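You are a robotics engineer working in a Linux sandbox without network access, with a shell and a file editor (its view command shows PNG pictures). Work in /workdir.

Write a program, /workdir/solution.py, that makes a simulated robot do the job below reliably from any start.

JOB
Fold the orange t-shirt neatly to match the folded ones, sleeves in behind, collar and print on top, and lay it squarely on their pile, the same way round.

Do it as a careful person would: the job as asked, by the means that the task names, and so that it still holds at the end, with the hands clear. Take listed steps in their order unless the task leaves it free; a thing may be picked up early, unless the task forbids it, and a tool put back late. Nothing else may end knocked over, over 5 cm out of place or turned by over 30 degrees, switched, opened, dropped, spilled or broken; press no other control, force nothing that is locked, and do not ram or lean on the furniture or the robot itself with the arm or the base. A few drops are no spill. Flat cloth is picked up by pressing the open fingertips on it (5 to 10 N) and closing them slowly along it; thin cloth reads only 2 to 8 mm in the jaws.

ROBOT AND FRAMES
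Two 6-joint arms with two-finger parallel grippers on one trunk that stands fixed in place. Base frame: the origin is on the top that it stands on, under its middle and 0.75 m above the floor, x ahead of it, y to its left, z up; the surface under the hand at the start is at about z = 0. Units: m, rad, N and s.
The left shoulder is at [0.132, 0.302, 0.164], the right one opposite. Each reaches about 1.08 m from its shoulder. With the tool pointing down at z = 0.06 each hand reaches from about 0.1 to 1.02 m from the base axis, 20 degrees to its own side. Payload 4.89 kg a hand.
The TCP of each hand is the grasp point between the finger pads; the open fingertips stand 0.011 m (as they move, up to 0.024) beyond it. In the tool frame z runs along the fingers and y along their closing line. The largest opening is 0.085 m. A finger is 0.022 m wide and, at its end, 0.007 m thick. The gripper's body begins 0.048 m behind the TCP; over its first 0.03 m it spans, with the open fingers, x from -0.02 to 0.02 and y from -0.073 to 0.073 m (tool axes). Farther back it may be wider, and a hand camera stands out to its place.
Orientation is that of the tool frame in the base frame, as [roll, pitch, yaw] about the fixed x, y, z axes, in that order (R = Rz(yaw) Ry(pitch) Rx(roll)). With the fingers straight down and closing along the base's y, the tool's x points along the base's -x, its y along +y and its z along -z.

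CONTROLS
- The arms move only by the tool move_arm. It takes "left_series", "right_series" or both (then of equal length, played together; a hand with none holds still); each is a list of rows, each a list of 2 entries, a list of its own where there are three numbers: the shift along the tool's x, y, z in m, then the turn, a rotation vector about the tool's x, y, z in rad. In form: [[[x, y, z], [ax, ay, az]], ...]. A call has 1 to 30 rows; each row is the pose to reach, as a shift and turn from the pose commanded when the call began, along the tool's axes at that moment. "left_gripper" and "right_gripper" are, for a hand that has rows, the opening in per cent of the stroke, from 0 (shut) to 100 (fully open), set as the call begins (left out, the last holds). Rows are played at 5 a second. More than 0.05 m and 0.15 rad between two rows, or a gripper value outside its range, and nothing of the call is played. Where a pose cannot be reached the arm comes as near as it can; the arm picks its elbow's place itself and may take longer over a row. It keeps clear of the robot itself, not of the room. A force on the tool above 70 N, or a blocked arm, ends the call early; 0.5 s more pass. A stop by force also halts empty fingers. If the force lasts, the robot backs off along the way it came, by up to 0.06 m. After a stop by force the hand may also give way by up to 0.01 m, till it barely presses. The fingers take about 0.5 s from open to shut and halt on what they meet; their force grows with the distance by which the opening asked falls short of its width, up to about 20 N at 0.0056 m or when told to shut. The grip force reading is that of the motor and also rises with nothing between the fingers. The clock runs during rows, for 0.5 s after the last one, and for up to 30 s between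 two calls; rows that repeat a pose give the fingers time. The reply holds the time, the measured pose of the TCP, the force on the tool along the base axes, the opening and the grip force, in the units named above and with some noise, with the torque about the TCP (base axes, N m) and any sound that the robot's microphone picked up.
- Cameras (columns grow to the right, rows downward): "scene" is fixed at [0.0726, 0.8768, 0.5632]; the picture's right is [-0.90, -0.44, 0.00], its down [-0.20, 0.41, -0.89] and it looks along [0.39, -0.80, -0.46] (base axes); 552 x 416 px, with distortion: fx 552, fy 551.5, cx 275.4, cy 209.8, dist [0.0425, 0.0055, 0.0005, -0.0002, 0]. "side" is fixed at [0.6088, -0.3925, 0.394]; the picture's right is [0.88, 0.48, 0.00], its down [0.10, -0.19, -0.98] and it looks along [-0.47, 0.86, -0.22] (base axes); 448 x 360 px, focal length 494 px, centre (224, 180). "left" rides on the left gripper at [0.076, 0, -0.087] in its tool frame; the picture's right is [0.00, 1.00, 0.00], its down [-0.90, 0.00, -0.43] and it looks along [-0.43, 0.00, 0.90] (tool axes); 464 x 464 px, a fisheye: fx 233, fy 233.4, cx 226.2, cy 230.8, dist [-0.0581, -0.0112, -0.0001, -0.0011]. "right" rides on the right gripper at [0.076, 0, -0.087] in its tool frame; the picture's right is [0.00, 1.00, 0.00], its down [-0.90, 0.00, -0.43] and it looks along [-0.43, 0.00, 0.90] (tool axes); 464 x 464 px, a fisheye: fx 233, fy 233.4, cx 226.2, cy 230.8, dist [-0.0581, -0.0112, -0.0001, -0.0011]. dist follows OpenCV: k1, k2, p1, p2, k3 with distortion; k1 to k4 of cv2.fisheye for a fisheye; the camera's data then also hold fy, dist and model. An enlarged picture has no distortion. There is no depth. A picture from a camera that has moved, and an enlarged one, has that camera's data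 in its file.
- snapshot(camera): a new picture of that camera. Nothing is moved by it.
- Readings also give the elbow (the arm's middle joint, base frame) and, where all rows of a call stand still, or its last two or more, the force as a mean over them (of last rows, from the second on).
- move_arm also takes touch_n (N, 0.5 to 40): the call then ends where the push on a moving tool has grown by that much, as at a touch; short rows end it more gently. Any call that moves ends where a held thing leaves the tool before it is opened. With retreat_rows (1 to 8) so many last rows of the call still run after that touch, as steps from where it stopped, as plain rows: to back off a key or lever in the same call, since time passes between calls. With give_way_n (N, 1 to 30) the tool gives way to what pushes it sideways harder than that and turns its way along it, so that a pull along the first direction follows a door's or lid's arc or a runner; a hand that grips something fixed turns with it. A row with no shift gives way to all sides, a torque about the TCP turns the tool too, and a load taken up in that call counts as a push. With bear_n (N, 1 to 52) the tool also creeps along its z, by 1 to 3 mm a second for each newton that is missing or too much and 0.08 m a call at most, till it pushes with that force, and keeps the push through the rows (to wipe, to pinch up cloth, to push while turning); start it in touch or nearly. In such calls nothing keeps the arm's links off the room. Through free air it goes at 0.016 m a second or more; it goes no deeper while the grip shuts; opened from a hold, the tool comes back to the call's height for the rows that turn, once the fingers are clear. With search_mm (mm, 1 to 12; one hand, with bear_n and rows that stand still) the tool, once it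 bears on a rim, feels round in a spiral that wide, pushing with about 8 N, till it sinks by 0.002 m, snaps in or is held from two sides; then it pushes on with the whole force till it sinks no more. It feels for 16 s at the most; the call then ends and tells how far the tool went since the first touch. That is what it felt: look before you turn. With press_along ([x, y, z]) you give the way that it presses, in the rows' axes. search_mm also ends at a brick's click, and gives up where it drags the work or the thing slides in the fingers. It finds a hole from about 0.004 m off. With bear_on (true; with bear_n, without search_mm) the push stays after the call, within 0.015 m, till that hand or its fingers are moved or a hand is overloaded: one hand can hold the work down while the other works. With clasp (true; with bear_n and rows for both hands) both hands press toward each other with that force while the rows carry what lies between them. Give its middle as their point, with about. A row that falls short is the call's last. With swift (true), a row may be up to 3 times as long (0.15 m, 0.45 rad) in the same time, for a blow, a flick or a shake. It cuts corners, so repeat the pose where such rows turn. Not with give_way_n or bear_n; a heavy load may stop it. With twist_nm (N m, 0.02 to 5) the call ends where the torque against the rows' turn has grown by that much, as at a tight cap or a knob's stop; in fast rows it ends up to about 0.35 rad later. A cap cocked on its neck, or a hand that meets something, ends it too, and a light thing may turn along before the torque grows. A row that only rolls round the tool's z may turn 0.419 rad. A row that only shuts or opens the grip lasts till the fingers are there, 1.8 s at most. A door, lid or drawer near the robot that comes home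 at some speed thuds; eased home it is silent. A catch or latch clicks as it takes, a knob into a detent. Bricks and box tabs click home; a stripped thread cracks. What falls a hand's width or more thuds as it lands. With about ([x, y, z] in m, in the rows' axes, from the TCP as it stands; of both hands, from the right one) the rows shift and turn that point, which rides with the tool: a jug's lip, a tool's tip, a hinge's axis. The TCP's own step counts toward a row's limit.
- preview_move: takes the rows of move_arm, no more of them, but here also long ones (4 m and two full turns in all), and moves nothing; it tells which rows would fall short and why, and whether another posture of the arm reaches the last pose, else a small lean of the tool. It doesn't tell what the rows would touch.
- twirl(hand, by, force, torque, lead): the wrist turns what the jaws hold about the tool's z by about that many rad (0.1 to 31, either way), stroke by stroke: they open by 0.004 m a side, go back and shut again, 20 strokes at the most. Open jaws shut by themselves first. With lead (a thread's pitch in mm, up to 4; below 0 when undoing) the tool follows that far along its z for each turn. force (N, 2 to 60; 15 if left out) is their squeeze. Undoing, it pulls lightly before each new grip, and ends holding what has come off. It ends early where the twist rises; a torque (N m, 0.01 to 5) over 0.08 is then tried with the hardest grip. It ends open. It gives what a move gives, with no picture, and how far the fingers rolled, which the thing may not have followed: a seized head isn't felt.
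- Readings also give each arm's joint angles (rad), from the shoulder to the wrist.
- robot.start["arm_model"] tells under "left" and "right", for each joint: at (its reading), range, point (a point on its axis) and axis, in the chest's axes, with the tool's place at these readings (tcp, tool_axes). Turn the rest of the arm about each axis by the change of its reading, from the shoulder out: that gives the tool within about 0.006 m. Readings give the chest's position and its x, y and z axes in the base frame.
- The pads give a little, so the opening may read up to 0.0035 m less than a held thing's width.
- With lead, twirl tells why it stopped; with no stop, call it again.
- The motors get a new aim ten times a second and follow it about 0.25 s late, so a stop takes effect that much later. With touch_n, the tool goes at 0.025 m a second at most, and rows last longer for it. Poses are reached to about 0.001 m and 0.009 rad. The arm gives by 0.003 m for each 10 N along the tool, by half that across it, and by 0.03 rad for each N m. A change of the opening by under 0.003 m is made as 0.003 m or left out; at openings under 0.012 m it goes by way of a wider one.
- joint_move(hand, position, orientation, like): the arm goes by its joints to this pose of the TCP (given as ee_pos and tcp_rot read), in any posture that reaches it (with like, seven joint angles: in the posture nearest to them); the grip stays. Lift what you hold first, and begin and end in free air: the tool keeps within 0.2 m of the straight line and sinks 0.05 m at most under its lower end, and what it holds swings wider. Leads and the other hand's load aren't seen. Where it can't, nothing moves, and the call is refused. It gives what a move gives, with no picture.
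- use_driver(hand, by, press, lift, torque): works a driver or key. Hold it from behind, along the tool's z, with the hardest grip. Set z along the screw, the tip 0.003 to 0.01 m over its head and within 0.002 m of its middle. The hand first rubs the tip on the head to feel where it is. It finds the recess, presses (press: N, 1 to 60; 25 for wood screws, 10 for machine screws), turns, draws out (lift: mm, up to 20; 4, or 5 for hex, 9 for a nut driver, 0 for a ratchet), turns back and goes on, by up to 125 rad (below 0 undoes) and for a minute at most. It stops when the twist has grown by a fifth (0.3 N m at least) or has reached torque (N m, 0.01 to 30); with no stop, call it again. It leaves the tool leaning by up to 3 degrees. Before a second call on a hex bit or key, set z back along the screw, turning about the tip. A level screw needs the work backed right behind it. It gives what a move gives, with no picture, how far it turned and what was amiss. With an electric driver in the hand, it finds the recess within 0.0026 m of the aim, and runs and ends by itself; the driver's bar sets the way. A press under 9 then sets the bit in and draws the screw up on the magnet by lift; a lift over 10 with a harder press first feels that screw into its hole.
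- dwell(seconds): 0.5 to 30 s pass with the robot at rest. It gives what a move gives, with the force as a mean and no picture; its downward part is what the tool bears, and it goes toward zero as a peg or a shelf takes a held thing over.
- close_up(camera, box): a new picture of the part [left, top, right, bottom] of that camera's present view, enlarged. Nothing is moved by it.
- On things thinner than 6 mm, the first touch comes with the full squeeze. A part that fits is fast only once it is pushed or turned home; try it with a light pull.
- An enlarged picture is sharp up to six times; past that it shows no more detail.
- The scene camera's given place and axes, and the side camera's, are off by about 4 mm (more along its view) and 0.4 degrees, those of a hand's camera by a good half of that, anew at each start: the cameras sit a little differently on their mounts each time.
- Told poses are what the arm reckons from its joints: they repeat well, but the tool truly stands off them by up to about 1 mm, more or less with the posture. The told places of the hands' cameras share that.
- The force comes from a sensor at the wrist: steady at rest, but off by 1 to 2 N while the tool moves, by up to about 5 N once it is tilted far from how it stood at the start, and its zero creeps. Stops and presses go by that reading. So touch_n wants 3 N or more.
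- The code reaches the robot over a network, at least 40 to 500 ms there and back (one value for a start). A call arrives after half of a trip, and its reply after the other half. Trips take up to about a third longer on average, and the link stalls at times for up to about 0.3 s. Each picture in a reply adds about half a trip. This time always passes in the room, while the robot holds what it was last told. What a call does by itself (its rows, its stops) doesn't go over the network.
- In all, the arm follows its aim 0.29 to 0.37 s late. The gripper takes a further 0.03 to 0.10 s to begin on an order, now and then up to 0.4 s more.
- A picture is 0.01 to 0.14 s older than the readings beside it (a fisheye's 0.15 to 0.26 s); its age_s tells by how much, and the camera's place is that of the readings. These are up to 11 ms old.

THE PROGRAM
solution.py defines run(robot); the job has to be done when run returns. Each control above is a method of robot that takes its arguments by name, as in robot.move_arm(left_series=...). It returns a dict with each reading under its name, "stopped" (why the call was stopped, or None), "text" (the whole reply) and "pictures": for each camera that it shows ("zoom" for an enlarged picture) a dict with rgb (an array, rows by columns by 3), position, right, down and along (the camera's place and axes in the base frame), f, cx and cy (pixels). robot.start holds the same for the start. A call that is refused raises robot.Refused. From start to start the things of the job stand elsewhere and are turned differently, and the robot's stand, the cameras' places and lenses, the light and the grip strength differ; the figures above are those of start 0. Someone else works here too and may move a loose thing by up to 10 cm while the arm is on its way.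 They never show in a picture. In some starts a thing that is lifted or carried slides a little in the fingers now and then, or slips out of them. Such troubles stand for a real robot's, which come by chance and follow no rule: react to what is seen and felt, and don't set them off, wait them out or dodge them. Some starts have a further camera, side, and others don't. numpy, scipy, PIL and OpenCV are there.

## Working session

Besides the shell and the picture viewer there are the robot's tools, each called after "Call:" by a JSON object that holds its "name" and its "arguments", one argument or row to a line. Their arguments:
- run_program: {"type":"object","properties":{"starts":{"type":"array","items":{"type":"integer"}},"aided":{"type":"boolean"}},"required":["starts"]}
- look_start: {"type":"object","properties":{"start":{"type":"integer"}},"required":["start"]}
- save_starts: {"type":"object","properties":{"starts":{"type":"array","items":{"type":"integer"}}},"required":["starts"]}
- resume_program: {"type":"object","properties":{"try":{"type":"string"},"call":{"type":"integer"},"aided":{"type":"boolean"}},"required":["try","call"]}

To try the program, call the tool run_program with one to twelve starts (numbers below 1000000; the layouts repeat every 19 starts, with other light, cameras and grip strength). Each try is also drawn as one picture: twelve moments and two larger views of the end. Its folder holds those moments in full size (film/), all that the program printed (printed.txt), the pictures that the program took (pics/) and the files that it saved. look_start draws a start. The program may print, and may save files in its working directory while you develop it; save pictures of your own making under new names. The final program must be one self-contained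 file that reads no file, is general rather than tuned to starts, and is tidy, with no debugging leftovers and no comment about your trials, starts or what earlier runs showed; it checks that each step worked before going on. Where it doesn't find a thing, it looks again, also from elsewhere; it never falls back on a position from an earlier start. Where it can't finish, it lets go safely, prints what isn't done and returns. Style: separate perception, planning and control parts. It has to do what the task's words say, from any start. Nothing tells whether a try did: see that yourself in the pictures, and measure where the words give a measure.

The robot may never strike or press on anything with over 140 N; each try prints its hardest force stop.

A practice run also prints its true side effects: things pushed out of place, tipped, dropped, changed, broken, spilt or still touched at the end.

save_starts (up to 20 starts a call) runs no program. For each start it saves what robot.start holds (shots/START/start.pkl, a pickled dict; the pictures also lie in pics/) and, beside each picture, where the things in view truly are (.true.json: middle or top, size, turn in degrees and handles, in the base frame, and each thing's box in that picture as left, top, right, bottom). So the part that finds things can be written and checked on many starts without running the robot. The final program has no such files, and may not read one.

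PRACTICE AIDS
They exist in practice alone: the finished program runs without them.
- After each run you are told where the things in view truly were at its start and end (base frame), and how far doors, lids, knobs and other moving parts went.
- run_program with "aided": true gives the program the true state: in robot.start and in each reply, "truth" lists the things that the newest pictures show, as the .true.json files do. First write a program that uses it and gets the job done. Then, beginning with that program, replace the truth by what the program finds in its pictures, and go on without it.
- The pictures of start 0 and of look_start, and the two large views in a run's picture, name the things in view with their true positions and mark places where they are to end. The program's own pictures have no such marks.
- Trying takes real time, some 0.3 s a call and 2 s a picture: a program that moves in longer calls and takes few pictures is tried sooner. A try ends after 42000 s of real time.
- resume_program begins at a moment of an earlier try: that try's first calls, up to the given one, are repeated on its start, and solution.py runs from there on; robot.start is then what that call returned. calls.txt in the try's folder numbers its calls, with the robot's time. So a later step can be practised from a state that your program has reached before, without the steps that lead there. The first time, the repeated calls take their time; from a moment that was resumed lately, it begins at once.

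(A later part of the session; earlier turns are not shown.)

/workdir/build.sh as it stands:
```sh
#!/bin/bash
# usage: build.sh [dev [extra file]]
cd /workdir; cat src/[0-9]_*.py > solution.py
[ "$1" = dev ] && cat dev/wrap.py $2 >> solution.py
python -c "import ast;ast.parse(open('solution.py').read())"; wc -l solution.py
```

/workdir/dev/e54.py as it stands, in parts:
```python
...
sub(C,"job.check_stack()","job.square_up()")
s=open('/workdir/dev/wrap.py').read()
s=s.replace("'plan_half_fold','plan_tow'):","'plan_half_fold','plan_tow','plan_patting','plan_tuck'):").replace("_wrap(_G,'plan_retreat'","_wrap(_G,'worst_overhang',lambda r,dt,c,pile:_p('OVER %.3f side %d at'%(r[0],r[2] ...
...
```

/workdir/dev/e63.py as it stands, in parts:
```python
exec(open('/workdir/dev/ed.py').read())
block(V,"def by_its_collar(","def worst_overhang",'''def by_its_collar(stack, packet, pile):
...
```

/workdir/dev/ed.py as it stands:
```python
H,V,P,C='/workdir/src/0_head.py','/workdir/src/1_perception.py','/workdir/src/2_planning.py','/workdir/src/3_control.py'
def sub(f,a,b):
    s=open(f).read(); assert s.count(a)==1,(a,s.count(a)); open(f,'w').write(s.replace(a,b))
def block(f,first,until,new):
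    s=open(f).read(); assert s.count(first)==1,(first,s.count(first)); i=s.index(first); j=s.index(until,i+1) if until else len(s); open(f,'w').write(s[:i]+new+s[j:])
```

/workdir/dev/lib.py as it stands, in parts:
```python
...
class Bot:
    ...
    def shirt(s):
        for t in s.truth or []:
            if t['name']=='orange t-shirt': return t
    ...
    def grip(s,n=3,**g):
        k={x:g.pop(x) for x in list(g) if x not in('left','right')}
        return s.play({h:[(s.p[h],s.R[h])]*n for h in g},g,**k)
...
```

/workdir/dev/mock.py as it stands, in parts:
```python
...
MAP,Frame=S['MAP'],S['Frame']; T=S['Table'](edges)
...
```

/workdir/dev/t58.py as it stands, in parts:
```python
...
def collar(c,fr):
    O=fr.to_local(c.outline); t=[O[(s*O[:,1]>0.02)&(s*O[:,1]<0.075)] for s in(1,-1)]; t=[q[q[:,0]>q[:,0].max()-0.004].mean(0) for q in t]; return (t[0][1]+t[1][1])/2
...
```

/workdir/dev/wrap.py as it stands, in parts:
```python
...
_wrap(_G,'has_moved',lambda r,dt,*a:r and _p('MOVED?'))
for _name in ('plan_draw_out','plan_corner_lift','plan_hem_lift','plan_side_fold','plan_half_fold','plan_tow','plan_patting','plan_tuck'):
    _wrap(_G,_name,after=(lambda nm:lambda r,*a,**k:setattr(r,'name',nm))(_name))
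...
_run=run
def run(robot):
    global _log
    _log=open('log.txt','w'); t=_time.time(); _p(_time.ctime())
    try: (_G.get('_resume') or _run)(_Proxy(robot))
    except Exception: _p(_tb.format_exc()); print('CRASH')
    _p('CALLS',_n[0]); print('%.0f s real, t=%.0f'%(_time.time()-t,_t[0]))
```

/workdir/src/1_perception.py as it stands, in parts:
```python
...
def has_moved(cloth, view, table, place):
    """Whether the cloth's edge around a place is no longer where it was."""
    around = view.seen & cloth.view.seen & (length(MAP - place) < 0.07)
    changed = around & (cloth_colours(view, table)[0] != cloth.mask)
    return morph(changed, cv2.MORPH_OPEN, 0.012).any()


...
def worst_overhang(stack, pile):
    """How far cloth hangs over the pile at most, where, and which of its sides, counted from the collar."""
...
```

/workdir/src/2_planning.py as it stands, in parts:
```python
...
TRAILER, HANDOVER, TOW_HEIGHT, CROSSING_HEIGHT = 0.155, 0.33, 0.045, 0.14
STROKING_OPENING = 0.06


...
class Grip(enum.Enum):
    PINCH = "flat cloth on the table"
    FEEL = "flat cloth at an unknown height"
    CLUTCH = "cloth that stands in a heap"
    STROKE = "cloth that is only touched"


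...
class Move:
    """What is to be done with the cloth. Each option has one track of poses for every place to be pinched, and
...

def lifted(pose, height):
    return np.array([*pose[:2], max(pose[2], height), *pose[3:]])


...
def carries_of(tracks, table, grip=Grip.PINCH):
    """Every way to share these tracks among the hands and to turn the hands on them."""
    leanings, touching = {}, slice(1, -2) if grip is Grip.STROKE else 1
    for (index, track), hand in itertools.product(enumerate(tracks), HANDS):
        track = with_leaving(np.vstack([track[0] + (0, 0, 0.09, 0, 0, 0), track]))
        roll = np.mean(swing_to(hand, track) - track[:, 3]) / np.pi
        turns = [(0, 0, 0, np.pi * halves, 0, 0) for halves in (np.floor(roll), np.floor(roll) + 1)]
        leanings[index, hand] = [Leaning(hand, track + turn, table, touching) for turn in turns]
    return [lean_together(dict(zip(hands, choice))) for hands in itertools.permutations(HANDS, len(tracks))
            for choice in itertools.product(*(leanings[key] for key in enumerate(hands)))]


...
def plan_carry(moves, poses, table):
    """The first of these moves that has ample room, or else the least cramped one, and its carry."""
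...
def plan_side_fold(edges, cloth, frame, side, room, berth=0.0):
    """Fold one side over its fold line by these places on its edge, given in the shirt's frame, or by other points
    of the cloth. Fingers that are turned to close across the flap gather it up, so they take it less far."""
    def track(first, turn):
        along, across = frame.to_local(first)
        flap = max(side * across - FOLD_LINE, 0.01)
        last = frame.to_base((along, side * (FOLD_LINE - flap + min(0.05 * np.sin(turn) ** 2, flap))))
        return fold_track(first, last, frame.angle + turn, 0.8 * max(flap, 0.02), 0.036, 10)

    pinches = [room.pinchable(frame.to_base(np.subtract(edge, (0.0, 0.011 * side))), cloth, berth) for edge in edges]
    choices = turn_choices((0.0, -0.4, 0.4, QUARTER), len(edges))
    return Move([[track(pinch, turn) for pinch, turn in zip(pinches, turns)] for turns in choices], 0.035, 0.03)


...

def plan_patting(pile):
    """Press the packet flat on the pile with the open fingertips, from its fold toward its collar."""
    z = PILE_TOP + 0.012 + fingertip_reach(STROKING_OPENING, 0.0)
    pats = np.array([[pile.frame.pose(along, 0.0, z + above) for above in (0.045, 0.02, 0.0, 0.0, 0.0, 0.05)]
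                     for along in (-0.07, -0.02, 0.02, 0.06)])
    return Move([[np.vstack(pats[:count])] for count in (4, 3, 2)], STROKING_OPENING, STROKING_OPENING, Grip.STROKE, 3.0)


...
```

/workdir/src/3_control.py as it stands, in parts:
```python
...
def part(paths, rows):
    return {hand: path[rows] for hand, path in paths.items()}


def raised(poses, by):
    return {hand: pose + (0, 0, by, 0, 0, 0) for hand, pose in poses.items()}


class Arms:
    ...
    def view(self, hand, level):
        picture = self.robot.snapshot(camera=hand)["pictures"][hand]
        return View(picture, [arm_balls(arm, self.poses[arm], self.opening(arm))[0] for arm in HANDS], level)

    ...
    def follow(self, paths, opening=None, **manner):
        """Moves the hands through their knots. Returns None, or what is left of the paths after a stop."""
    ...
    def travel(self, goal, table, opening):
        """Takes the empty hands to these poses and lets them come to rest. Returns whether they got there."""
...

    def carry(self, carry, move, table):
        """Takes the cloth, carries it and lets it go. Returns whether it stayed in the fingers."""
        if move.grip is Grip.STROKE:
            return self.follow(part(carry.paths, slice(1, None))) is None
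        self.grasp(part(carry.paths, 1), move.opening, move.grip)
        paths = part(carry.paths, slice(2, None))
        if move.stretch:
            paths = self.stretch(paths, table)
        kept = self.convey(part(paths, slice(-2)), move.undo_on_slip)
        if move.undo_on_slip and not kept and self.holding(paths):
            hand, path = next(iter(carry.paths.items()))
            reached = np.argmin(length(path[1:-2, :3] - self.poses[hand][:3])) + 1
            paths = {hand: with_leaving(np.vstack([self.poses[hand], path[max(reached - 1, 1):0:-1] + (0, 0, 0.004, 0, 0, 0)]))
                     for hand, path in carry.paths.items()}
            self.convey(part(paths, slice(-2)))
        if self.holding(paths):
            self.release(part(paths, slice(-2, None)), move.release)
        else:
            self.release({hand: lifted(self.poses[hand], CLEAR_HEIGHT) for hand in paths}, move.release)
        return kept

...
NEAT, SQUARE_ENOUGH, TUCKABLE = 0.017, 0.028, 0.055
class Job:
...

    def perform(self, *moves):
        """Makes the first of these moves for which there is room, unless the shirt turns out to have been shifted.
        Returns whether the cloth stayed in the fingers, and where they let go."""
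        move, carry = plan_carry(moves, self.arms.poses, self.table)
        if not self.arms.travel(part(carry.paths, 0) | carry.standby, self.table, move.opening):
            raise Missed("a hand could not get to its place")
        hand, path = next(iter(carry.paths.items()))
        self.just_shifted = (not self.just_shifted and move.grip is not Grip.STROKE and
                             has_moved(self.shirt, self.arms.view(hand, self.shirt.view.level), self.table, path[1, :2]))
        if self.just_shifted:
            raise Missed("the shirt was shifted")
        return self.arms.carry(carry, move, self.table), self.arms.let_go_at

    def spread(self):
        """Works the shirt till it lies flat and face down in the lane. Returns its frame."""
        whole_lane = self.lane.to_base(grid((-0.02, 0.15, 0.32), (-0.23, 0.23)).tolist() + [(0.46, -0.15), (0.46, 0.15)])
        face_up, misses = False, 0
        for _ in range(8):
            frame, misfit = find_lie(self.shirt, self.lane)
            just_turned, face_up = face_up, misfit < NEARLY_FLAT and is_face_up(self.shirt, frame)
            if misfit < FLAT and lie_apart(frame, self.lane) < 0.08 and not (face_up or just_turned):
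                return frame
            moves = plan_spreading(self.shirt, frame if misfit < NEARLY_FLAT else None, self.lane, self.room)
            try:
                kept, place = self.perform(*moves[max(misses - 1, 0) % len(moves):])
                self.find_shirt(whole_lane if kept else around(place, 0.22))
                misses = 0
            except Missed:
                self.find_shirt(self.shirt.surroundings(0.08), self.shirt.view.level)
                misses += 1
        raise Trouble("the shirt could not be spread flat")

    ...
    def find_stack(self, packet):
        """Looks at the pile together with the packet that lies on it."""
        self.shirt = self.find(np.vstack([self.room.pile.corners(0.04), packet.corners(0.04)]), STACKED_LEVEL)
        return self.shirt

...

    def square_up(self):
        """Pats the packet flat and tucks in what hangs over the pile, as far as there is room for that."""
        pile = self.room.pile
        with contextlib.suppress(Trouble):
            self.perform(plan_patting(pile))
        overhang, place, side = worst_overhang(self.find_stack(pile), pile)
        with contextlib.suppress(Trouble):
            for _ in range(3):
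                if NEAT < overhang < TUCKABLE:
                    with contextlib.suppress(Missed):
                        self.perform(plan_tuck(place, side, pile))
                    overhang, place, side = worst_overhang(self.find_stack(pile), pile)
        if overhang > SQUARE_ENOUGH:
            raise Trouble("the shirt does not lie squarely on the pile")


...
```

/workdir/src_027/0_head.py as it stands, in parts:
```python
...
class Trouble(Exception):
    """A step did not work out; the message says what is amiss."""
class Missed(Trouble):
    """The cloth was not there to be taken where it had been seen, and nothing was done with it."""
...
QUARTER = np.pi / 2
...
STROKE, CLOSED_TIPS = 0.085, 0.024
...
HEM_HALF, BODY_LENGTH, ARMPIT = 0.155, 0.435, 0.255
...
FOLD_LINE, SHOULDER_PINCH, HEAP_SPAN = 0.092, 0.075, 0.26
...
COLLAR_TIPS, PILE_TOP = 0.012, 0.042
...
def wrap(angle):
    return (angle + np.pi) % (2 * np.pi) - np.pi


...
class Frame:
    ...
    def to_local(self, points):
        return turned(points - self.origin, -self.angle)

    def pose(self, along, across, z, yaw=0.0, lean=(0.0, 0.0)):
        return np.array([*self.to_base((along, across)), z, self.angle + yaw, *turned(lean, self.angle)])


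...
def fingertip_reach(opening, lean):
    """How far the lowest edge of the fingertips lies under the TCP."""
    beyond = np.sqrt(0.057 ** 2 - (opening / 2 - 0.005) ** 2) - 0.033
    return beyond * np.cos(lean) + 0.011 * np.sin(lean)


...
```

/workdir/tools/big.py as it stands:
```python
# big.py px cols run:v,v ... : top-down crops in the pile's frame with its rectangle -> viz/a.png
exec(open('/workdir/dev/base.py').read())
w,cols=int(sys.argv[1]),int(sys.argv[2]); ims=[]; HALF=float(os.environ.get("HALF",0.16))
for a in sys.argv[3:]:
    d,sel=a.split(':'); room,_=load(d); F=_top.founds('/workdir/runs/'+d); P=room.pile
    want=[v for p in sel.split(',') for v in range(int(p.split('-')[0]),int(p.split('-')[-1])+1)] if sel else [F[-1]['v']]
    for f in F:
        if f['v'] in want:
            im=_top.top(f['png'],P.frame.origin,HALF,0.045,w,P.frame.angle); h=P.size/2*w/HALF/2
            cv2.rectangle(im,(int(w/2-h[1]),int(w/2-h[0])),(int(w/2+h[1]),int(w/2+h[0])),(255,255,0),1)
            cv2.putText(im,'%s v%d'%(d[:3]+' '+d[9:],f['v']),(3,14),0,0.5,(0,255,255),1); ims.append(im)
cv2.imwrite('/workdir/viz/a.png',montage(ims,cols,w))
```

View /workdir/viz/a.png

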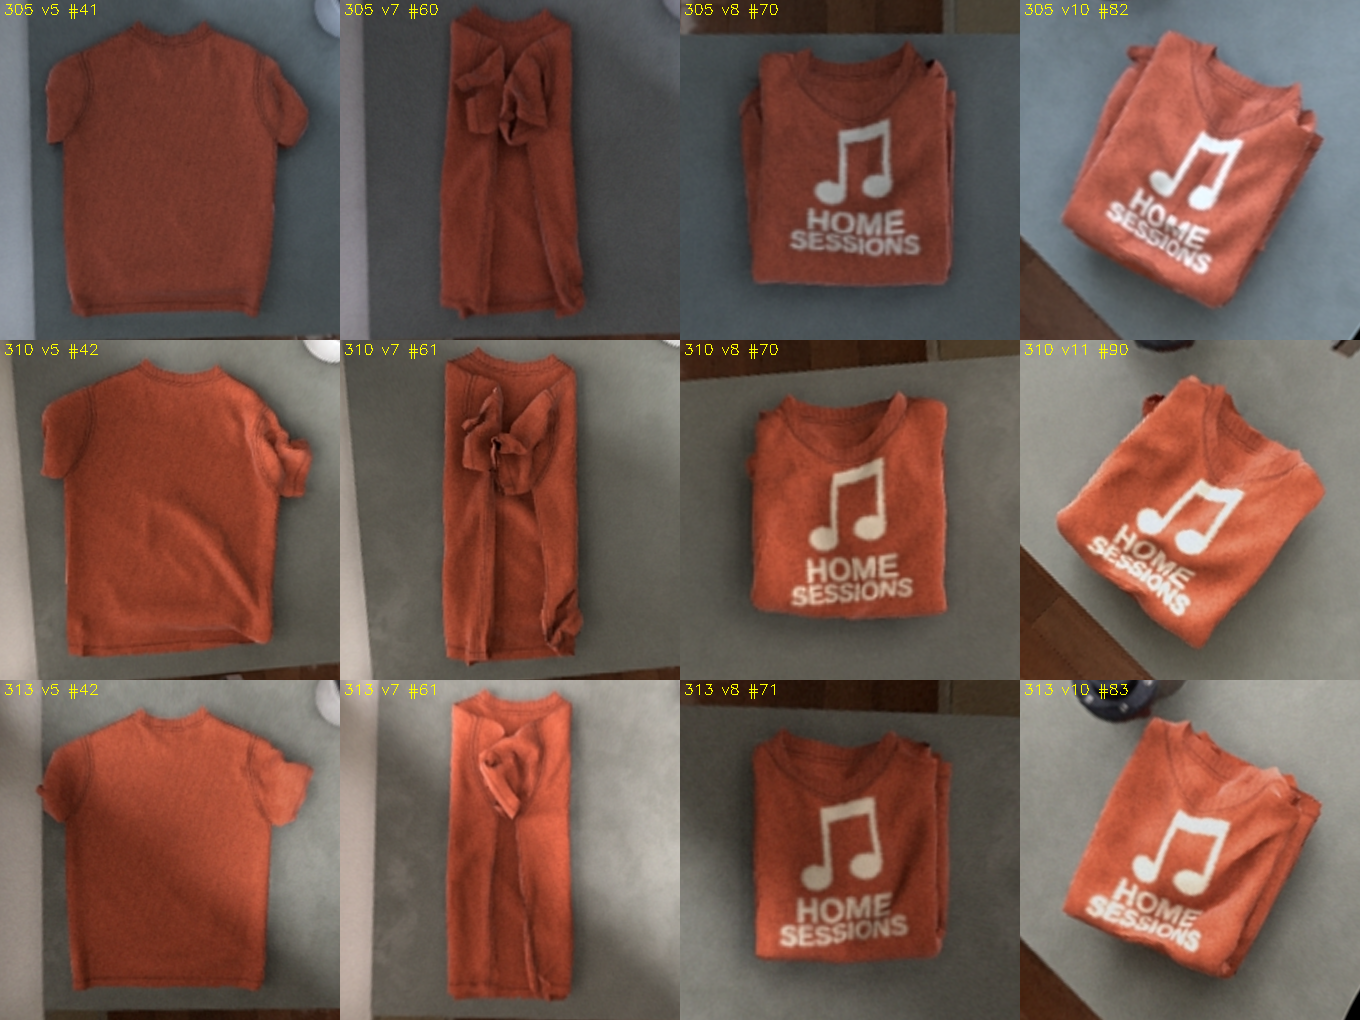

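```bash
cd /workdir; cat > dev/e67.py <<'E'
exec(open('/workdir/dev/ed.py').read())
sub(P,'''    of the cloth. Fingers that are turned to close across the flap gather it up, so they take it less far."""''',
'''    of the cloth. The hem's corner always goes in by a whole flap. Fingers that are turned to close across the flap
    gather it up, so they take it less far."""''')
sub(P,"flap = max(side * across - FOLD_LINE, 0.01)","flap = max(side * across - FOLD_LINE, HEM_HALF - EDGE_BITE - FOLD_LINE if along < 0.05 else 0.01)")
sub(P,"np.subtract(edge, (0.0, 0.011 * side))","np.subtract(edge, (0.0, EDGE_BITE * side))")
sub(P,"STROKING_OPENING = 0.06\n","EDGE_BITE, SMOOTHING_OPENING, TUCKING_OPENING = 0.011, 0.015, 0.06\n")
sub(P,'''    STROKE = "cloth that is only touched"
''','''    PUSH = "cloth that is only pushed"
    SMOOTH = "cloth that is only smoothed"

    @property
    def holds(self):
        return self not in (Grip.PUSH, Grip.SMOOTH)
''')
sub(P,"slice(1, -2) if grip is Grip.STROKE else 1","1 if grip.holds else slice(1, -2)")
block(P,"def plan_patting(",None,'''def plan_smoothing(pile):
    """Smooth the packet on the pile from its middle line outward, at places from its fold toward its collar. The
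    track has a pose above each place and one on it."""
    z = PILE_TOP + 0.013 + fingertip_reach(SMOOTHING_OPENING, 0.0)
    track = np.array([pile.frame.pose(along, 0.0, z + above)
                      for along in (-0.07, -0.02, 0.02, 0.06) for above in (0.05, 0.0)])
    return Move([[track[:2 * count]] for count in (4, 3, 2)], SMOOTHING_OPENING, STROKE, Grip.SMOOTH, reluctance=3.0)


def plan_tuck(place, side, pile):
    """Push cloth that hangs over this side of the pile back onto it, with the open fingers side by side."""
    frame = Frame(pile.frame.origin, pile.frame.angle + side * QUARTER)
    (out, across), (edge, half) = frame.to_local(place), np.roll(pile.size / 2, side)
    inmost = edge - 0.012 + 1.5 * COLLAR_TIPS * (side == 0)
    z = PILE_TOP + 0.004 + fingertip_reach(TUCKING_OPENING, 0.0)
    options = [[np.array([frame.pose(along, np.clip(across, inset - half, half - inset), z)
                          for along in (*np.linspace(out + 0.03, inmost, 6), inmost, inmost + 0.015)])]
               for inset in (0.04, 0.06, 0.08)]
    return Move(options, TUCKING_OPENING, TUCKING_OPENING, Grip.PUSH, reluctance=3.0)


''')
sub(C,'''    def carry(self, carry, move, table):
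        """Takes the cloth, carries it and lets it go. Returns whether it stayed in the fingers."""
        if move.grip is Grip.STROKE:
            return self.follow(part(carry.paths, slice(1, None))) is None
''','''    def smooth(self, hand, path, narrow, wide):
        """Sets the fingers lightly on the cloth at every other pose, spreads them along it, and pats it there."""
        sinking = fingertip_reach(narrow, 0.0) - fingertip_reach(wide, 0.0)
        for above, spot in zip(path[1:-2:2], path[2:-2:2]):
            self.follow({hand: [above, *(shifted_up(spot, by) for by in (0.03, 0.012, 0.0, 0.0))]}, narrow)
            self.follow({hand: [*(shifted_up(spot, by) for by in (0.0, 0.0, 0.0, -sinking, -sinking)), above]}, wide)
        self.follow({hand: path[-1]})

    def touch(self, carry, move):
        """Smooths or pushes the cloth without taking hold of it."""
        for hand, path in carry.paths.items():
            if move.grip is Grip.SMOOTH:
                self.smooth(hand, path, move.opening, move.release)
            else:
                self.follow({hand: path[1:]})

    def carry(self, carry, move, table):
        """Takes the cloth, carries it and lets it go. Returns whether it stayed in the fingers."""
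''')
sub(C,'''def raised(poses, by):
    return {hand: pose + (0, 0, by, 0, 0, 0) for hand, pose in poses.items()}''','''def raised(poses, by):
    return {hand: shifted_up(pose, by) for hand, pose in poses.items()}''')
sub(P,"def lifted(pose, height):",'''def shifted_up(poses, by):
    return poses + (0, 0, by, 0, 0, 0)


def lifted(pose, height):''')
sub(P,"track[0] + (0, 0, 0.09, 0, 0, 0)","shifted_up(track[0], 0.09)")
block(C,"    def perform(self, *moves):","    def spread(self):",'''    def approach(self, moves):
        """Takes the hands above the first of these moves for which there is room. Returns it and its carry."""
        move, carry = plan_carry(moves, self.arms.poses, self.table)
        if not self.arms.travel(part(carry.paths, 0) | carry.standby, self.table, move.opening):
            raise Missed("a hand could not get to its place")
        return move, carry

    def perform(self, *moves):
        """Makes one of these moves, unless a last look shows that the shirt has been shifted. Returns whether the
        cloth stayed in the fingers, and where they let go."""
        move, carry = self.approach(moves)
        hand, path = next(iter(carry.paths.items()))
        self.just_shifted = not self.just_shifted and has_moved(
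            self.shirt, self.arms.view(hand, self.shirt.view.level), self.table, path[1, :2])
        if self.just_shifted:
            raise Missed("the shirt was shifted")
        return self.arms.carry(move, carry, self.table), self.arms.let_go_at

''')
sub(C,"def touch(self, carry, move):","def touch(self, move, carry):")
sub(C,"def carry(self, carry, move, table):","def carry(self, move, carry, table):")
block(C,"    def square_up(self):","\n\ndef run(",'''    def square_up(self):
        """Smooths the packet and tucks in what hangs over the pile, as far as there is room for that."""
        pile = self.room.pile
        with contextlib.suppress(Trouble):
            self.arms.touch(*self.approach([plan_smoothing(pile)]))
        overhang, place, side = worst_overhang(self.find_stack(pile), pile)
        with contextlib.suppress(Trouble):
            for _ in range(3):
                if NEAT < overhang < TUCKABLE:
                    self.arms.touch(*self.approach([plan_tuck(place, side, pile)]))
                    overhang, place, side = worst_overhang(self.find_stack(pile), pile)
        if overhang > SQUARE_ENOUGH:
            raise Trouble("the shirt does not lie squarely on the pile")
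''')
sub('/workdir/dev/wrap.py',"'plan_patting'","'plan_smoothing'")
E
python dev/e67.py; ./build.sh dev; export OMP_NUM_THREADS=1 OPENBLAS_NUM_THREADS=1; (python dev/mock.py 4 & python dev/mock.py 12; wait); tail -22 /tmp/mock_start4/log.txt | cut -c1-130; python -c "print([(s,s%19) for s in range(323,342)])"
```

```text
1605 solution.py
49 s real, t=157
52 s real, t=186
  #94 t=160.3 (0s) n=3 r [-0.311, 0.06, 0.185] o=0.0500 F=[0, 0, 0] 
  view right [-0.18, -0.06, 0.3, -0.58, -0.06, -0.06] cpu 0.1
  transit cpu 1.0
  #95 t=164.6 (0s) n=18 left_gripper=58.8 l [0.133, -0.035, 0.42] o=0.0500 F=[0, 0, 0] r [-0.184, -0.061, 0.296] o=0.0500 F=[0, 0,
FOUND v11 #96 c=[-0.243, -0.012] area=0.032 span=0.251 unseen=0.00 white=1271
ONPILE [-0.021, -0.01]
STEP plan_smoothing after #96 t=165
CARRY cost 7.4 gap 0.016 cpu 0.2 l [-0.287, 0.044] yaw -50 lean [-0.06, 0.08]
  transit cpu 1.2
  #97 t=168.9 (0s) n=18 left_gripper=17.6 l [-0.289, 0.046, 0.219] o=0.0150 F=[0, 0, 0] r [0.114, -0.033, 0.42] o=0.0150 F=[0, 0, 
  #98 t=170.8 (0s) n=6 left_gripper=17.6 l [-0.287, 0.044, 0.079] o=0.0150 F=[0, 0, 0] 
  #99 t=172.9 (0s) n=7 left_gripper=100.0 l [-0.287, 0.044, 0.129] o=0.0850 F=[0, 0, 0] 
  #100 t=174.8 (0s) n=6 left_gripper=17.6 l [-0.258, 0.009, 0.079] o=0.0150 F=[0, 0, 0] 
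  #101 t=176.9 (0s) n=7 left_gripper=100.0 l [-0.258, 0.009, 0.129] o=0.0850 F=[0, 0, 0] 
  #102 t=178.6 (0s) n=5 left_gripper=17.6 l [-0.234, -0.02, 0.079] o=0.0150 F=[0, 0, 0] 
  #103 t=180.7 (0s) n=7 left_gripper=100.0 l [-0.234, -0.02, 0.129] o=0.0850 F=[0, 0, 0] 
  #104 t=182.0 (0s) n=3 l [-0.206, -0.019, 0.179] o=0.0850 F=[0, 0, 0] 
  view left [-0.19, 0.05, 0.32, 0.74, -0.05, 0.09] cpu 0.1
  #105 t=185.9 (0s) n=16 left_gripper=58.8 l [-0.194, 0.053, 0.324] o=0.0500 F=[0, 0, 0] r [0.142, -0.041, 0.42] o=0.0500 F=[0, 0,
FOUND v12 #106 c=[-0.243, -0.008] area=0.033 span=0.252 unseen=0.00 white=1290
OVER -0.000 side 2 at [-0.104, -0.035]
CALLS 106
[(323, 0), (324, 1), (325, 2), (326, 3), (327, 4), (328, 5), (329, 6), (330, 7), (331, 8), (332, 9), (333, 10), (334, 11), (335, 12), (336, 13), (337, 14), (338, 15), (339, 16), (340, 17), (341, 18)]
```

Call:
{"name": "run_program", "arguments": {
  "starts": [323,325,326,328,333,334,336,337,338,339,341,331],
  "aided": true
}}

```text
start 323: the program ran to its end; ended at 230 s after 94 calls; force stops 0; side effects: none; picture: runs/036_start323/film.png
truly, at the start (base frame, m): orange t-shirt middle [0.285, 0.34, 0.034], its own corners (two of the hem, then the upper outer ends) [[0.365, 0.335, 0.001], [0.293, 0.332, 0.001], [0.243, 0.441, 0.001], [0.331, 0.273, 0.001]], the middle of its top edge [0.206, 0.361, 0.01], 18% lying open
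truly, at the end (base frame, m): orange t-shirt middle [0.118, -0.226, 0.055], its own corners (two of the hem, then the upper outer ends) [[0.219, -0.253, 0.06], [0.186, -0.298, 0.057], [0.102, -0.296, 0.052], [0.101, -0.162, 0.057]], the middle of its top edge [0.201, -0.263, 0.065], 28% lying open; folded orange t-shirt middle [0.115, -0.224, 0.031], turned -111.0 degrees; folded orange t-shirt middle [0.121, -0.223, 0.01], turned -112.0 degrees; red plug middle [0.212, -0.441, 0.007], turned 90.0 degrees; red plug middle [0.212, -0.483, 0.007], turned 90.0 degrees
truly, parts that move: window handle turns from 0 (shut) to 90 (open) degrees: 0 at the start, 0 to 0 on the way, 0 at the end; window sash turns from 0 (shut) to 80 (open) degrees: 0 at the start, 0 to 0 on the way, 0 at the end; synthesizer tune knob turns from 0 (shut) to 270 (open) degrees: 135 at the start, 135 to 135 on the way, 135 at the end
3328 s real, t=229

start 325: the program ran to its end; ended at 252 s after 98 calls; force stops 0; side effects: none; picture: runs/036_start325/film.png
truly, at the start (base frame, m): orange t-shirt middle [0.333, 0.105, 0.034], its own corners (two of the hem, then the upper outer ends) [[0.399, 0.06, 0.001], [0.335, 0.094, 0.001], [0.349, 0.213, 0.001], [0.338, 0.024, 0.001]], the middle of its top edge [0.275, 0.164, 0.009], 18% lying open; window handle middle [0.414, -0.405, 0.377], turned to 0.0 degrees (shut 0.0, open 90.0)
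truly, at the end (base frame, m): orange t-shirt middle [-0.235, -0.041, 0.056], its own corners (two of the hem, then the upper outer ends) [[-0.148, -0.065, 0.051], [-0.176, -0.099, 0.053], [-0.258, -0.09, 0.054], [-0.207, -0.04, 0.059]], the middle of its top edge [-0.149, -0.098, 0.057], 26% lying open; folded orange t-shirt middle [-0.232, -0.031, 0.031], turned -117.0 degrees; folded orange t-shirt middle [-0.223, -0.032, 0.01], turned -118.0 degrees; red plug middle [-0.304, -0.32, 0.007], turned 45.0 degrees; red plug middle [-0.333, -0.35, 0.007], turned 45.0 degrees
truly, parts that move: window handle turns from 0 (shut) to 90 (open) degrees: 0 at the start, 0 to 0 on the way, 0 at the end; synthesizer tune knob turns from 0 (shut) to 270 (open) degrees: 135 at the start, 135 to 135 on the way, 135 at the end; synthesizer speed knob turns from 0 (shut) to 270 (open) degrees: 135 at the start, 135 to 135 on the way, 135 at the end
3135 s real, t=252

start 326: the program ran to its end; ended at 285 s after 109 calls; force stops 0; side effects: none; picture: runs/036_start326/film.png
truly, at the start (base frame, m): orange t-shirt middle [0.36, 0.197, 0.034], its own corners (two of the hem, then the upper outer ends) [[0.409, 0.135, 0.001], [0.359, 0.186, 0.001], [0.407, 0.296, 0.001], [0.34, 0.118, 0.001]], the middle of its top edge [0.322, 0.27, 0.01], 18% lying open; window handle middle [0.414, -0.334, 0.377], turned to 0.0 degrees (shut 0.0, open 90.0)
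truly, at the end (base frame, m): orange t-shirt middle [-0.236, -0.009, 0.055], its own corners (two of the hem, then the upper outer ends) [[-0.134, -0.068, 0.058], [-0.166, -0.088, 0.063], [-0.305, -0.036, 0.057], [-0.233, 0.064, 0.05]], the middle of its top edge [-0.181, -0.073, 0.057], 26% lying open; folded orange t-shirt middle [-0.223, -0.031, 0.031], turned -139.0 degrees; folded orange t-shirt middle [-0.22, -0.037, 0.01], turned -140.0 degrees; red plug middle [-0.304, -0.249, 0.007], turned 45.0 degrees; red plug middle [-0.333, -0.279, 0.007], turned 45.0 degrees; green plug middle [-0.362, -0.308, 0.007], turned 45.0 degrees; red patch lead middle [-0.227, -0.356, 0.003]; window handle middle [0.414, -0.334, 0.377], turned to 0.0 degrees (shut 0.0, open 90.0); green plug middle [-0.392, -0.337, 0.007], turned 45.0 degrees; green patch lead middle [-0.285, -0.414, 0.003]
truly, parts that move: window handle turns from 0 (shut) to 90 (open) degrees: 0 at the start, 0 to 0 on the way, 0 at the end; window sash turns from 0 (shut) to 80 (open) degrees: 0 at the start, 0 to 0 on the way, 0 at the end; synthesizer tune knob turns from 0 (shut) to 270 (open) degrees: 135 at the start, 135 to 135 on the way, 135 at the end; synthesizer speed knob turns from 0 (shut) to 270 (open) degrees: 135 at the start, 135 to 135 on the way, 135 at the end; synthesizer decay knob turns from 0 (shut) to 270 (open) degrees: 135 at the start, 135 to 135 on the way, 135 at the end
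3975 s real, t=285

start 328: the program ran to its end; ended at 222 s after 93 calls; force stops 0; side effects: none; picture: runs/036_start328/film.png
truly, at the start (base frame, m): orange t-shirt middle [0.396, 0.334, 0.034], its own corners (two of the hem, then the upper outer ends) [[0.467, 0.37, 0.001], [0.406, 0.331, 0.001], [0.308, 0.4, 0.001], [0.469, 0.3, 0.001]], the middle of its top edge [0.316, 0.312, 0.01], 18% lying open; window handle middle [0.779, 0.006, 0.377], turned to 0.0 degrees (shut 0.0, open 90.0)
truly, at the end (base frame, m): orange t-shirt middle [0.101, -0.207, 0.054], its own corners (two of the hem, then the upper outer ends) [[0.2, -0.225, 0.052], [0.181, -0.251, 0.05], [0.095, -0.254, 0.05], [0.087, -0.177, 0.05]], the middle of its top edge [0.199, -0.242, 0.049], 25% lying open; folded orange t-shirt middle [0.108, -0.197, 0.031], turned -115.0 degrees; folded orange t-shirt middle [0.113, -0.194, 0.01], turned -116.0 degrees; red plug middle [0.212, -0.441, 0.007], turned 90.0 degrees
truly, parts that move: window handle turns from 0 (shut) to 90 (open) degrees: 0 at the start, 0 to 0 on the way, 0 at the end; window sash turns from 0 (shut) to 80 (open) degrees: 0 at the start, 0 to 0 on the way, 0 at the end; synthesizer tune knob turns from 0 (shut) to 270 (open) degrees: 135 at the start, 135 to 135 on the way, 135 at the end
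3329 s real, t=222

start 333: the program ran to its end; ended at 280 s after 104 calls; force stops 0; side effects: none; picture: runs/036_start333/film.png
truly, at the start (base frame, m): orange t-shirt middle [0.331, 0.11, 0.034], its own corners (two of the hem, then the upper outer ends) [[0.394, 0.061, 0.001], [0.333, 0.099, 0.001], [0.355, 0.217, 0.001], [0.331, 0.029, 0.001]], the middle of its top edge [0.278, 0.173, 0.01], 18% lying open; window handle middle [0.414, -0.405, 0.377], turned to 0.0 degrees (shut 0.0, open 90.0)
truly, at the end (base frame, m): orange t-shirt middle [-0.206, -0.065, 0.054], its own corners (two of the hem, then the upper outer ends) [[-0.111, -0.074, 0.049], [-0.128, -0.127, 0.052], [-0.234, -0.118, 0.05], [-0.23, -0.051, 0.047]], the middle of its top edge [-0.12, -0.122, 0.053], 26% lying open; folded orange t-shirt middle [-0.207, -0.076, 0.031], turned -123.0 degrees; folded orange t-shirt middle [-0.195, -0.076, 0.01], turned -124.0 degrees; red plug middle [-0.304, -0.32, 0.007], turned 45.0 degrees; window handle middle [0.414, -0.405, 0.377], turned to 0.0 degrees (shut 0.0, open 90.0); red plug middle [-0.333, -0.35, 0.007], turned 45.0 degrees; green plug middle [-0.362, -0.379, 0.007], turned 45.0 degrees
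truly, parts that move: window handle turns from 0 (shut) to 90 (open) degrees: 0 at the start, 0 to 0 on the way, 0 at the end
3647 s real, t=279

start 334: the program ran to its end; ended at 277 s after 111 calls; force stops 0; side effects: none; picture: runs/036_start334/film.png
truly, at the start (base frame, m): orange t-shirt middle [0.32, 0.118, 0.034], its own corners (two of the hem, then the upper outer ends) [[0.361, 0.05, 0.001], [0.318, 0.107, 0.001], [0.379, 0.21, 0.001], [0.291, 0.042, 0.001]], the middle of its top edge [0.292, 0.196, 0.01], 18% lying open
truly, at the end (base frame, m): orange t-shirt middle [-0.242, -0.073, 0.055], its own corners (two of the hem, then the upper outer ends) [[-0.145, -0.091, 0.054], [-0.167, -0.138, 0.061], [-0.268, -0.116, 0.056], [-0.236, -0.109, 0.051]], the middle of its top edge [-0.162, -0.132, 0.066], 25% lying open; folded orange t-shirt middle [-0.237, -0.07, 0.031], turned -128.0 degrees; folded orange t-shirt middle [-0.226, -0.072, 0.01], turned -130.0 degrees; red plug middle [-0.304, -0.32, 0.007], turned 45.0 degrees; window handle middle [0.414, -0.405, 0.377], turned to 0.0 degrees (shut 0.0, open 90.0); red plug middle [-0.333, -0.35, 0.007], turned 45.0 degrees
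truly, parts that move: window handle turns from 0 (shut) to 90 (open) degrees: 0 at the start, 0 to 0 on the way, 0 at the end; synthesizer tune knob turns from 0 (shut) to 270 (open) degrees: 135 at the start, 135 to 135 on the way, 135 at the end; synthesizer speed knob turns from 0 (shut) to 270 (open) degrees: 135 at the start, 135 to 135 on the way, 135 at the end
3868 s real, t=276

start 336: the program ran to its end; ended at 235 s after 98 calls; force stops 0; side effects: none; picture: runs/036_start336/film.png
truly, at the start (base frame, m): orange t-shirt middle [0.273, 0.338, 0.034], its own corners (two of the hem, then the upper outer ends) [[0.346, 0.368, 0.001], [0.283, 0.334, 0.001], [0.19, 0.41, 0.001], [0.344, 0.298, 0.001]], the middle of its top edge [0.192, 0.321, 0.01], 18% lying open; window handle middle [0.779, 0.006, 0.377], turned to 0.0 degrees (shut 0.0, open 90.0)
truly, at the end (base frame, m): orange t-shirt middle [0.133, -0.226, 0.053], its own corners (two of the hem, then the upper outer ends) [[0.235, -0.237, 0.051], [0.203, -0.285, 0.057], [0.125, -0.25, 0.051], [0.15, -0.209, 0.047]], the middle of its top edge [0.215, -0.281, 0.062], 27% lying open; folded orange t-shirt middle [0.135, -0.206, 0.031], turned -110.0 degrees; folded orange t-shirt middle [0.141, -0.206, 0.01], turned -112.0 degrees; red plug middle [0.212, -0.441, 0.007], turned 90.0 degrees; red plug middle [0.212, -0.483, 0.007], turned 90.0 degrees; green plug middle [0.212, -0.524, 0.007], turned 90.0 degrees; red patch lead middle [0.341, -0.462, 0.003]; green plug middle [0.212, -0.566, 0.007], turned 90.0 degrees; green patch lead middle [0.341, -0.545, 0.003]; synthesizer tune knob middle [0.308, -0.646, 0.064], turned to 135.0 degrees (shut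 0.0, open 270.0); synthesizer speed knob middle [0.308, -0.702, 0.064], turned to 135.0 degrees (shut 0.0, open 270.0)
truly, parts that move: window handle turns from 0 (shut) to 90 (open) degrees: 0 at the start, 0 to 0 on the way, 0 at the end; window sash turns from 0 (shut) to 80 (open) degrees: 0 at the start, 0 to 0 on the way, 0 at the end; synthesizer tune knob turns from 0 (shut) to 270 (open) degrees: 135 at the start, 135 to 135 on the way, 135 at the end; synthesizer speed knob turns from 0 (shut) to 270 (open) degrees: 135 at the start, 135 to 135 on the way, 135 at the end
Not done: the shirt does not lie squarely on the pile.
3267 s real, t=235

start 337: the program ran to its end; ended at 252 s after 103 calls; force stops 0; side effects: none; picture: runs/036_start337/film.png
truly, at the start (base frame, m): orange t-shirt middle [0.335, 0.188, 0.034], its own corners (two of the hem, then the upper outer ends) [[0.392, 0.133, 0.001], [0.335, 0.177, 0.001], [0.368, 0.293, 0.001], [0.326, 0.108, 0.001]], the middle of its top edge [0.287, 0.256, 0.01], 18% lying open; window handle middle [0.414, -0.405, 0.377], turned to 0.0 degrees (shut 0.0, open 90.0)
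truly, at the end (base frame, m): orange t-shirt middle [-0.249, -0.038, 0.056], its own corners (two of the hem, then the upper outer ends) [[-0.138, -0.076, 0.052], [-0.16, -0.102, 0.06], [-0.279, -0.095, 0.058], [-0.256, 0.01, 0.061]], the middle of its top edge [-0.169, -0.076, 0.047], 26% lying open; folded orange t-shirt middle [-0.235, -0.04, 0.031], turned -125.0 degrees; folded orange t-shirt middle [-0.222, -0.04, 0.01], turned -126.0 degrees; red plug middle [-0.304, -0.32, 0.007], turned 45.0 degrees; red plug middle [-0.333, -0.35, 0.007], turned 45.0 degrees; window handle middle [0.414, -0.405, 0.377], turned to 0.0 degrees (shut 0.0, open 90.0); green plug middle [-0.362, -0.379, 0.007], turned 45.0 degrees; red patch lead middle [-0.227, -0.427, 0.003]
truly, parts that move: window handle turns from 0 (shut) to 90 (open) degrees: 0 at the start, 0 to 0 on the way, 0 at the end; window sash turns from 0 (shut) to 80 (open) degrees: 0 at the start, 0 to 0 on the way, 0 at the end; synthesizer tune knob turns from 0 (shut) to 270 (open) degrees: 135 at the start, 135 to 135 on the way, 135 at the end
3310 s real, t=252

start 338: the program ran to its end; ended at 268 s after 112 calls; force stops 0; side effects: none; picture: runs/036_start338/film.png
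truly, at the start (base frame, m): orange t-shirt middle [0.347, 0.184, 0.034], its own corners (two of the hem, then the upper outer ends) [[0.399, 0.123, 0.001], [0.347, 0.173, 0.001], [0.39, 0.284, 0.001], [0.331, 0.104, 0.001]], the middle of its top edge [0.306, 0.256, 0.01], 18% lying open; window handle middle [0.414, -0.334, 0.377], turned to 0.0 degrees (shut 0.0, open 90.0)
truly, at the end (base frame, m): orange t-shirt middle [-0.204, -0.054, 0.056], its own corners (two of the hem, then the upper outer ends) [[-0.155, -0.131, 0.057], [-0.181, -0.141, 0.057], [-0.233, -0.061, 0.053], [-0.192, -0.069, 0.051]], the middle of its top edge [-0.17, -0.148, 0.07], 24% lying open; folded orange t-shirt middle [-0.198, -0.056, 0.031], turned -145.0 degrees; folded orange t-shirt middle [-0.197, -0.065, 0.01], turned -146.0 degrees; red plug middle [-0.304, -0.249, 0.007], turned 45.0 degrees; red plug middle [-0.333, -0.279, 0.007], turned 45.0 degrees; red patch lead middle [-0.227, -0.356, 0.003]; green plug middle [-0.362, -0.308, 0.007], turned 45.0 degrees
truly, parts that move: window handle turns from 0 (shut) to 90 (open) degrees: 0 at the start, 0 to 0 on the way, 0 at the end; window sash turns from 0 (shut) to 80 (open) degrees: 0 at the start, 0 to 0 on the way, 0 at the end; synthesizer tune knob turns from 0 (shut) to 270 (open) degrees: 135 at the start, 135 to 135 on the way, 135 at the end; synthesizer speed knob turns from 0 (shut) to 270 (open) degrees: 135 at the start, 135 to 135 on the way, 135 at the end; synthesizer decay knob turns from 0 (shut) to 270 (open) degrees: 135 at the start, 135 to 135 on the way, 135 at the end
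3866 s real, t=268

start 339: the program ran to its end; ended at 256 s after 105 calls; force stops 0; side effects: none; picture: runs/036_start339/film.png
truly, at the start (base frame, m): orange t-shirt middle [0.318, 0.357, 0.034], its own corners (two of the hem, then the upper outer ends) [[0.397, 0.371, 0.001], [0.327, 0.351, 0.001], [0.253, 0.445, 0.001], [0.379, 0.303, 0.001]], the middle of its top edge [0.236, 0.358, 0.01], 18% lying open; window handle middle [0.779, 0.006, 0.377], turned to 0.0 degrees (shut 0.0, open 90.0)
truly, at the end (base frame, m): orange t-shirt middle [0.125, -0.182, 0.055], its own corners (two of the hem, then the upper outer ends) [[0.212, -0.142, 0.065], [0.221, -0.192, 0.059], [0.136, -0.196, 0.056], [0.167, -0.189, 0.051]], the middle of its top edge [0.231, -0.191, 0.06], 24% lying open; folded orange t-shirt middle [0.117, -0.163, 0.031], turned -72.0 degrees; folded orange t-shirt middle [0.133, -0.169, 0.01], turned -76.0 degrees
truly, parts that move: window handle turns from 0 (shut) to 90 (open) degrees: 0 at the start, 0 to 0 on the way, 0 at the end; window sash turns from 0 (shut) to 80 (open) degrees: 0 at the start, 0 to 0 on the way, 0 at the end; synthesizer level knob turns from 0 (shut) to 270 (open) degrees: 135 at the start, 135 to 135 on the way, 135 at the end; synthesizer decay knob turns from 0 (shut) to 270 (open) degrees: 135 at the start, 135 to 135 on the way, 135 at the end; synthesizer speed knob turns from 0 (shut) to 270 (open) degrees: 135 at the start, 135 to 135 on the way, 135 at the end; synthesizer tune knob turns from 0 (shut) to 270 (open) degrees: 135 at the start, 135 to 135 on the way, 135 at the end
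3462 s real, t=256

start 341: the program ran to its end; ended at 258 s after 99 calls; force stops 0; side effects: none; picture: runs/036_start341/film.png
truly, at the start (base frame, m): orange t-shirt middle [0.329, 0.118, 0.034], its own corners (two of the hem, then the upper outer ends) [[0.394, 0.073, 0.001], [0.331, 0.107, 0.001], [0.345, 0.226, 0.001], [0.333, 0.037, 0.001]], the middle of its top edge [0.271, 0.177, 0.01], 18% lying open
truly, at the end (base frame, m): orange t-shirt middle [-0.218, -0.051, 0.055], its own corners (two of the hem, then the upper outer ends) [[-0.125, -0.065, 0.056], [-0.146, -0.121, 0.052], [-0.259, -0.115, 0.058], [-0.214, -0.031, 0.047]], the middle of its top edge [-0.133, -0.113, 0.049], 26% lying open; folded orange t-shirt middle [-0.211, -0.06, 0.031], turned -121.0 degrees; folded orange t-shirt middle [-0.199, -0.06, 0.01], turned -123.0 degrees; red plug middle [-0.304, -0.32, 0.007], turned 45.0 degrees; red plug middle [-0.333, -0.35, 0.007], turned 45.0 degrees; red patch lead middle [-0.227, -0.427, 0.003]; green plug middle [-0.362, -0.379, 0.007], turned 45.0 degrees
truly, parts that move: window handle turns from 0 (shut) to 90 (open) degrees: 0 at the start, 0 to 0 on the way, 0 at the end; synthesizer tune knob turns from 0 (shut) to 270 (open) degrees: 135 at the start, 135 to 135 on the way, 135 at the end; synthesizer speed knob turns from 0 (shut) to 270 (open) degrees: 135 at the start, 135 to 135 on the way, 135 at the end
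3549 s real, t=258

start 331: the program ran to its end; ended at 258 s after 105 calls; force stops 0; side effects: none; picture: runs/036_start331/film.png
truly, at the start (base frame, m): orange t-shirt middle [0.34, 0.191, 0.034], its own corners (two of the hem, then the upper outer ends) [[0.389, 0.128, 0.001], [0.34, 0.18, 0.001], [0.389, 0.289, 0.001], [0.32, 0.112, 0.001]], the middle of its top edge [0.304, 0.265, 0.009], 18% lying open; window handle middle [0.414, -0.405, 0.377], turned to 0.0 degrees (shut 0.0, open 90.0)
truly, at the end (base frame, m): orange t-shirt middle [-0.212, -0.09, 0.056], its own corners (two of the hem, then the upper outer ends) [[-0.073, -0.112, 0.05], [-0.153, -0.198, 0.056], [-0.284, -0.107, 0.05], [-0.209, -0.105, 0.053]], the middle of its top edge [-0.147, -0.146, 0.063], 26% lying open; folded orange t-shirt middle [-0.207, -0.096, 0.031], turned -133.0 degrees; folded orange t-shirt middle [-0.198, -0.102, 0.01], turned -135.0 degrees; red plug middle [-0.304, -0.32, 0.007], turned 45.0 degrees; red plug middle [-0.333, -0.35, 0.007], turned 45.0 degrees; red patch lead middle [-0.227, -0.427, 0.003]; green plug middle [-0.362, -0.379, 0.007], turned 45.0 degrees; window handle middle [0.414, -0.405, 0.377], turned to 0.0 degrees (shut 0.0, open 90.0)
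truly, parts that move: window handle turns from 0 (shut) to 90 (open) degrees: 0 at the start, 0 to 0 on the way, 0 at the end; synthesizer tune knob turns from 0 (shut) to 270 (open) degrees: 135 at the start, 135 to 135 on the way, 135 at the end; synthesizer speed knob turns from 0 (shut) to 270 (open) degrees: 135 at the start, 135 to 135 on the way, 135 at the end; synthesizer decay knob turns from 0 (shut) to 270 (open) degrees: 135 at the start, 135 to 135 on the way, 135 at the end
3873 s real, t=258
```

```bash
cd /workdir; cp -r src src_036; export OMP_NUM_THREADS=1 OPENBLAS_NUM_THREADS=1; cat > tools/steps.sh <<'E'
for d in "$@"; do echo "${d##*start}: $(grep -h '^STEP\|^OVER\|^ONPILE\|^TROUBLE\|MOVED\|STOP.*left the\|REFUSED\|Traceback' $d/log.txt | sed -e 's/^STEP plan_//; s/ after.*//; s/.*STOP.*left the.*/SLIP/; s/TROUBLE in plan_carry.*/NOROOM/' | tr '\n' ';' | sed 's/draw_out;corner_lift;hem_lift;side_fold;side_fold;half_fold/std/')"; done
E
bash tools/steps.sh runs/036_*; python tools/score.py runs/036_* | cut -c5-; python tools/big.py 380 4 $(for d in runs/036_*; do echo "$(basename $d):"; done)
```

```text
323: std;tow;ONPILE [0.008, 0.004];smoothing;OVER 0.015 side 1 at [0.019, 0.104];
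325: std;tow;ONPILE [0.003, -0.012];smoothing;OVER 0.028 side 3 at [0.096, -0.117];tuck;OVER 0.015 side 3 at [0.073, -0.103];
326: std;tow;tow;ONPILE [-0.003, -0.012];smoothing;OVER 0.013 side 2 at [-0.118, 0.067];
328: std;tow;ONPILE [0.006, 0.003];smoothing;OVER 0.012 side 3 at [0.024, -0.101];
331: std;tow;tow;ONPILE [0.014, -0.009];smoothing;OVER 0.013 side 1 at [0.057, 0.1];
333: std;tow;tow;ONPILE [-0.001, -0.007];smoothing;OVER 0.017 side 1 at [-0.064, 0.104];
334: std;tow;tow;ONPILE [0.001, -0.011];smoothing;OVER 0.021 side 3 at [0.015, -0.109];tuck;OVER 0.010 side 3 at [-0.078, -0.097];
336: std;tow;ONPILE [0.014, 0.002];smoothing;OVER 0.033 side 3 at [0.076, -0.122];tuck;TROUBLE in travel : a hand was stopped on its way;
337: std;tow;tow;ONPILE [0.001, -0.01];smoothing;OVER 0.013 side 3 at [-0.087, -0.101];
338: std;tow;tow;ONPILE [0.003, -0.013];smoothing;OVER 0.033 side 3 at [0.067, -0.121];tuck;OVER 0.014 side 3 at [0.058, -0.102];
339: std;tow;ONPILE [0.01, 0.0];smoothing;OVER 0.024 side 3 at [0.068, -0.111];tuck;OVER 0.025 side 1 at [0.062, 0.113];tuck;OVER 0.025 side 1 at [0.062, 0.113];tuck;OVER 0.025 side 1 at [0.062, 0.113];
341: std;tow;ONPILE [-0.004, -0.006];smoothing;OVER 0.023 side 3 at [0.075, -0.112];tuck;OVER 0.013 side 1 at [-0.069, 0.102];
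 323 L0  legs 1 size [0.205 0.193] print -0.006 | match 0.81 shift [-0.    -0.008] angle  -1 | turn  -73 | vs pile print [0.006 0.002]  -4
 325 L2  legs 1 size [0.213 0.183] print -0.004 | match 0.64 shift [-0.    -0.014] angle  -9 | turn  -73 | vs pile print [ 0.007 -0.016]  +2
 326 L3  legs 2 size [0.21  0.173] print -0.007 | match 0.76 shift [-0.006  0.004] angle  +2 | turn  -36 | vs pile print [-0.034 -0.003]  +1
 328 L5  legs 1 size [0.211 0.17 ] print -0.000 | match 0.75 shift [ 0.002 -0.002] angle  -1 | turn  -77 | vs pile print [ 0.008 -0.014]  +2
 331 L8  legs 2 size [0.198 0.18 ] print -0.011 | match 0.77 shift [ 0.008 -0.002] angle  +3 | turn  -57 | vs pile print [-0.02   0.005]  -3
 333 L10 legs 2 size [0.207 0.184] print -0.004 | match 0.96 shift [0.002 0.004] angle  -0 | turn  -31 | vs pile print [0.002 0.006]  +2
 334 L11 legs 2 size [0.207 0.184] print -0.006 | match 0.95 shift [ 0.    -0.006] angle  +2 | turn  -41 | vs pile print [ 0.004 -0.024]  +1
 336 L13 legs 1 size [0.207 0.183] print -0.008 | match 0.81 shift [ 0.004 -0.011] angle -10 | turn  -74 | vs pile print [ 0.003 -0.049] -18
 337 L14 legs 2 size [0.208 0.178] print -0.004 | match 0.93 shift [ 0.002 -0.004] angle  +1 | turn  -25 | vs pile print [-0.016 -0.016]  +6
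 338 L15 legs 2 size [0.21  0.182] print -0.008 | match 0.89 shift [-0.    -0.018] angle -13 | turn  -57 | vs pile print [0. 0.] -19
 339 L16 legs 1 size [0.208 0.178] print -0.012 | match 0.89 shift [ 0.002 -0.014] angle  -8 | turn  -36 | vs pile print [ 0.003 -0.017] -10
 341 L18 legs 1 size [0.214 0.192] print -0.006 | match 0.89 shift [-0.007 -0.01 ] angle  -3 | turn  -74 | vs pile print [ 0.001 -0.006]  -5
```

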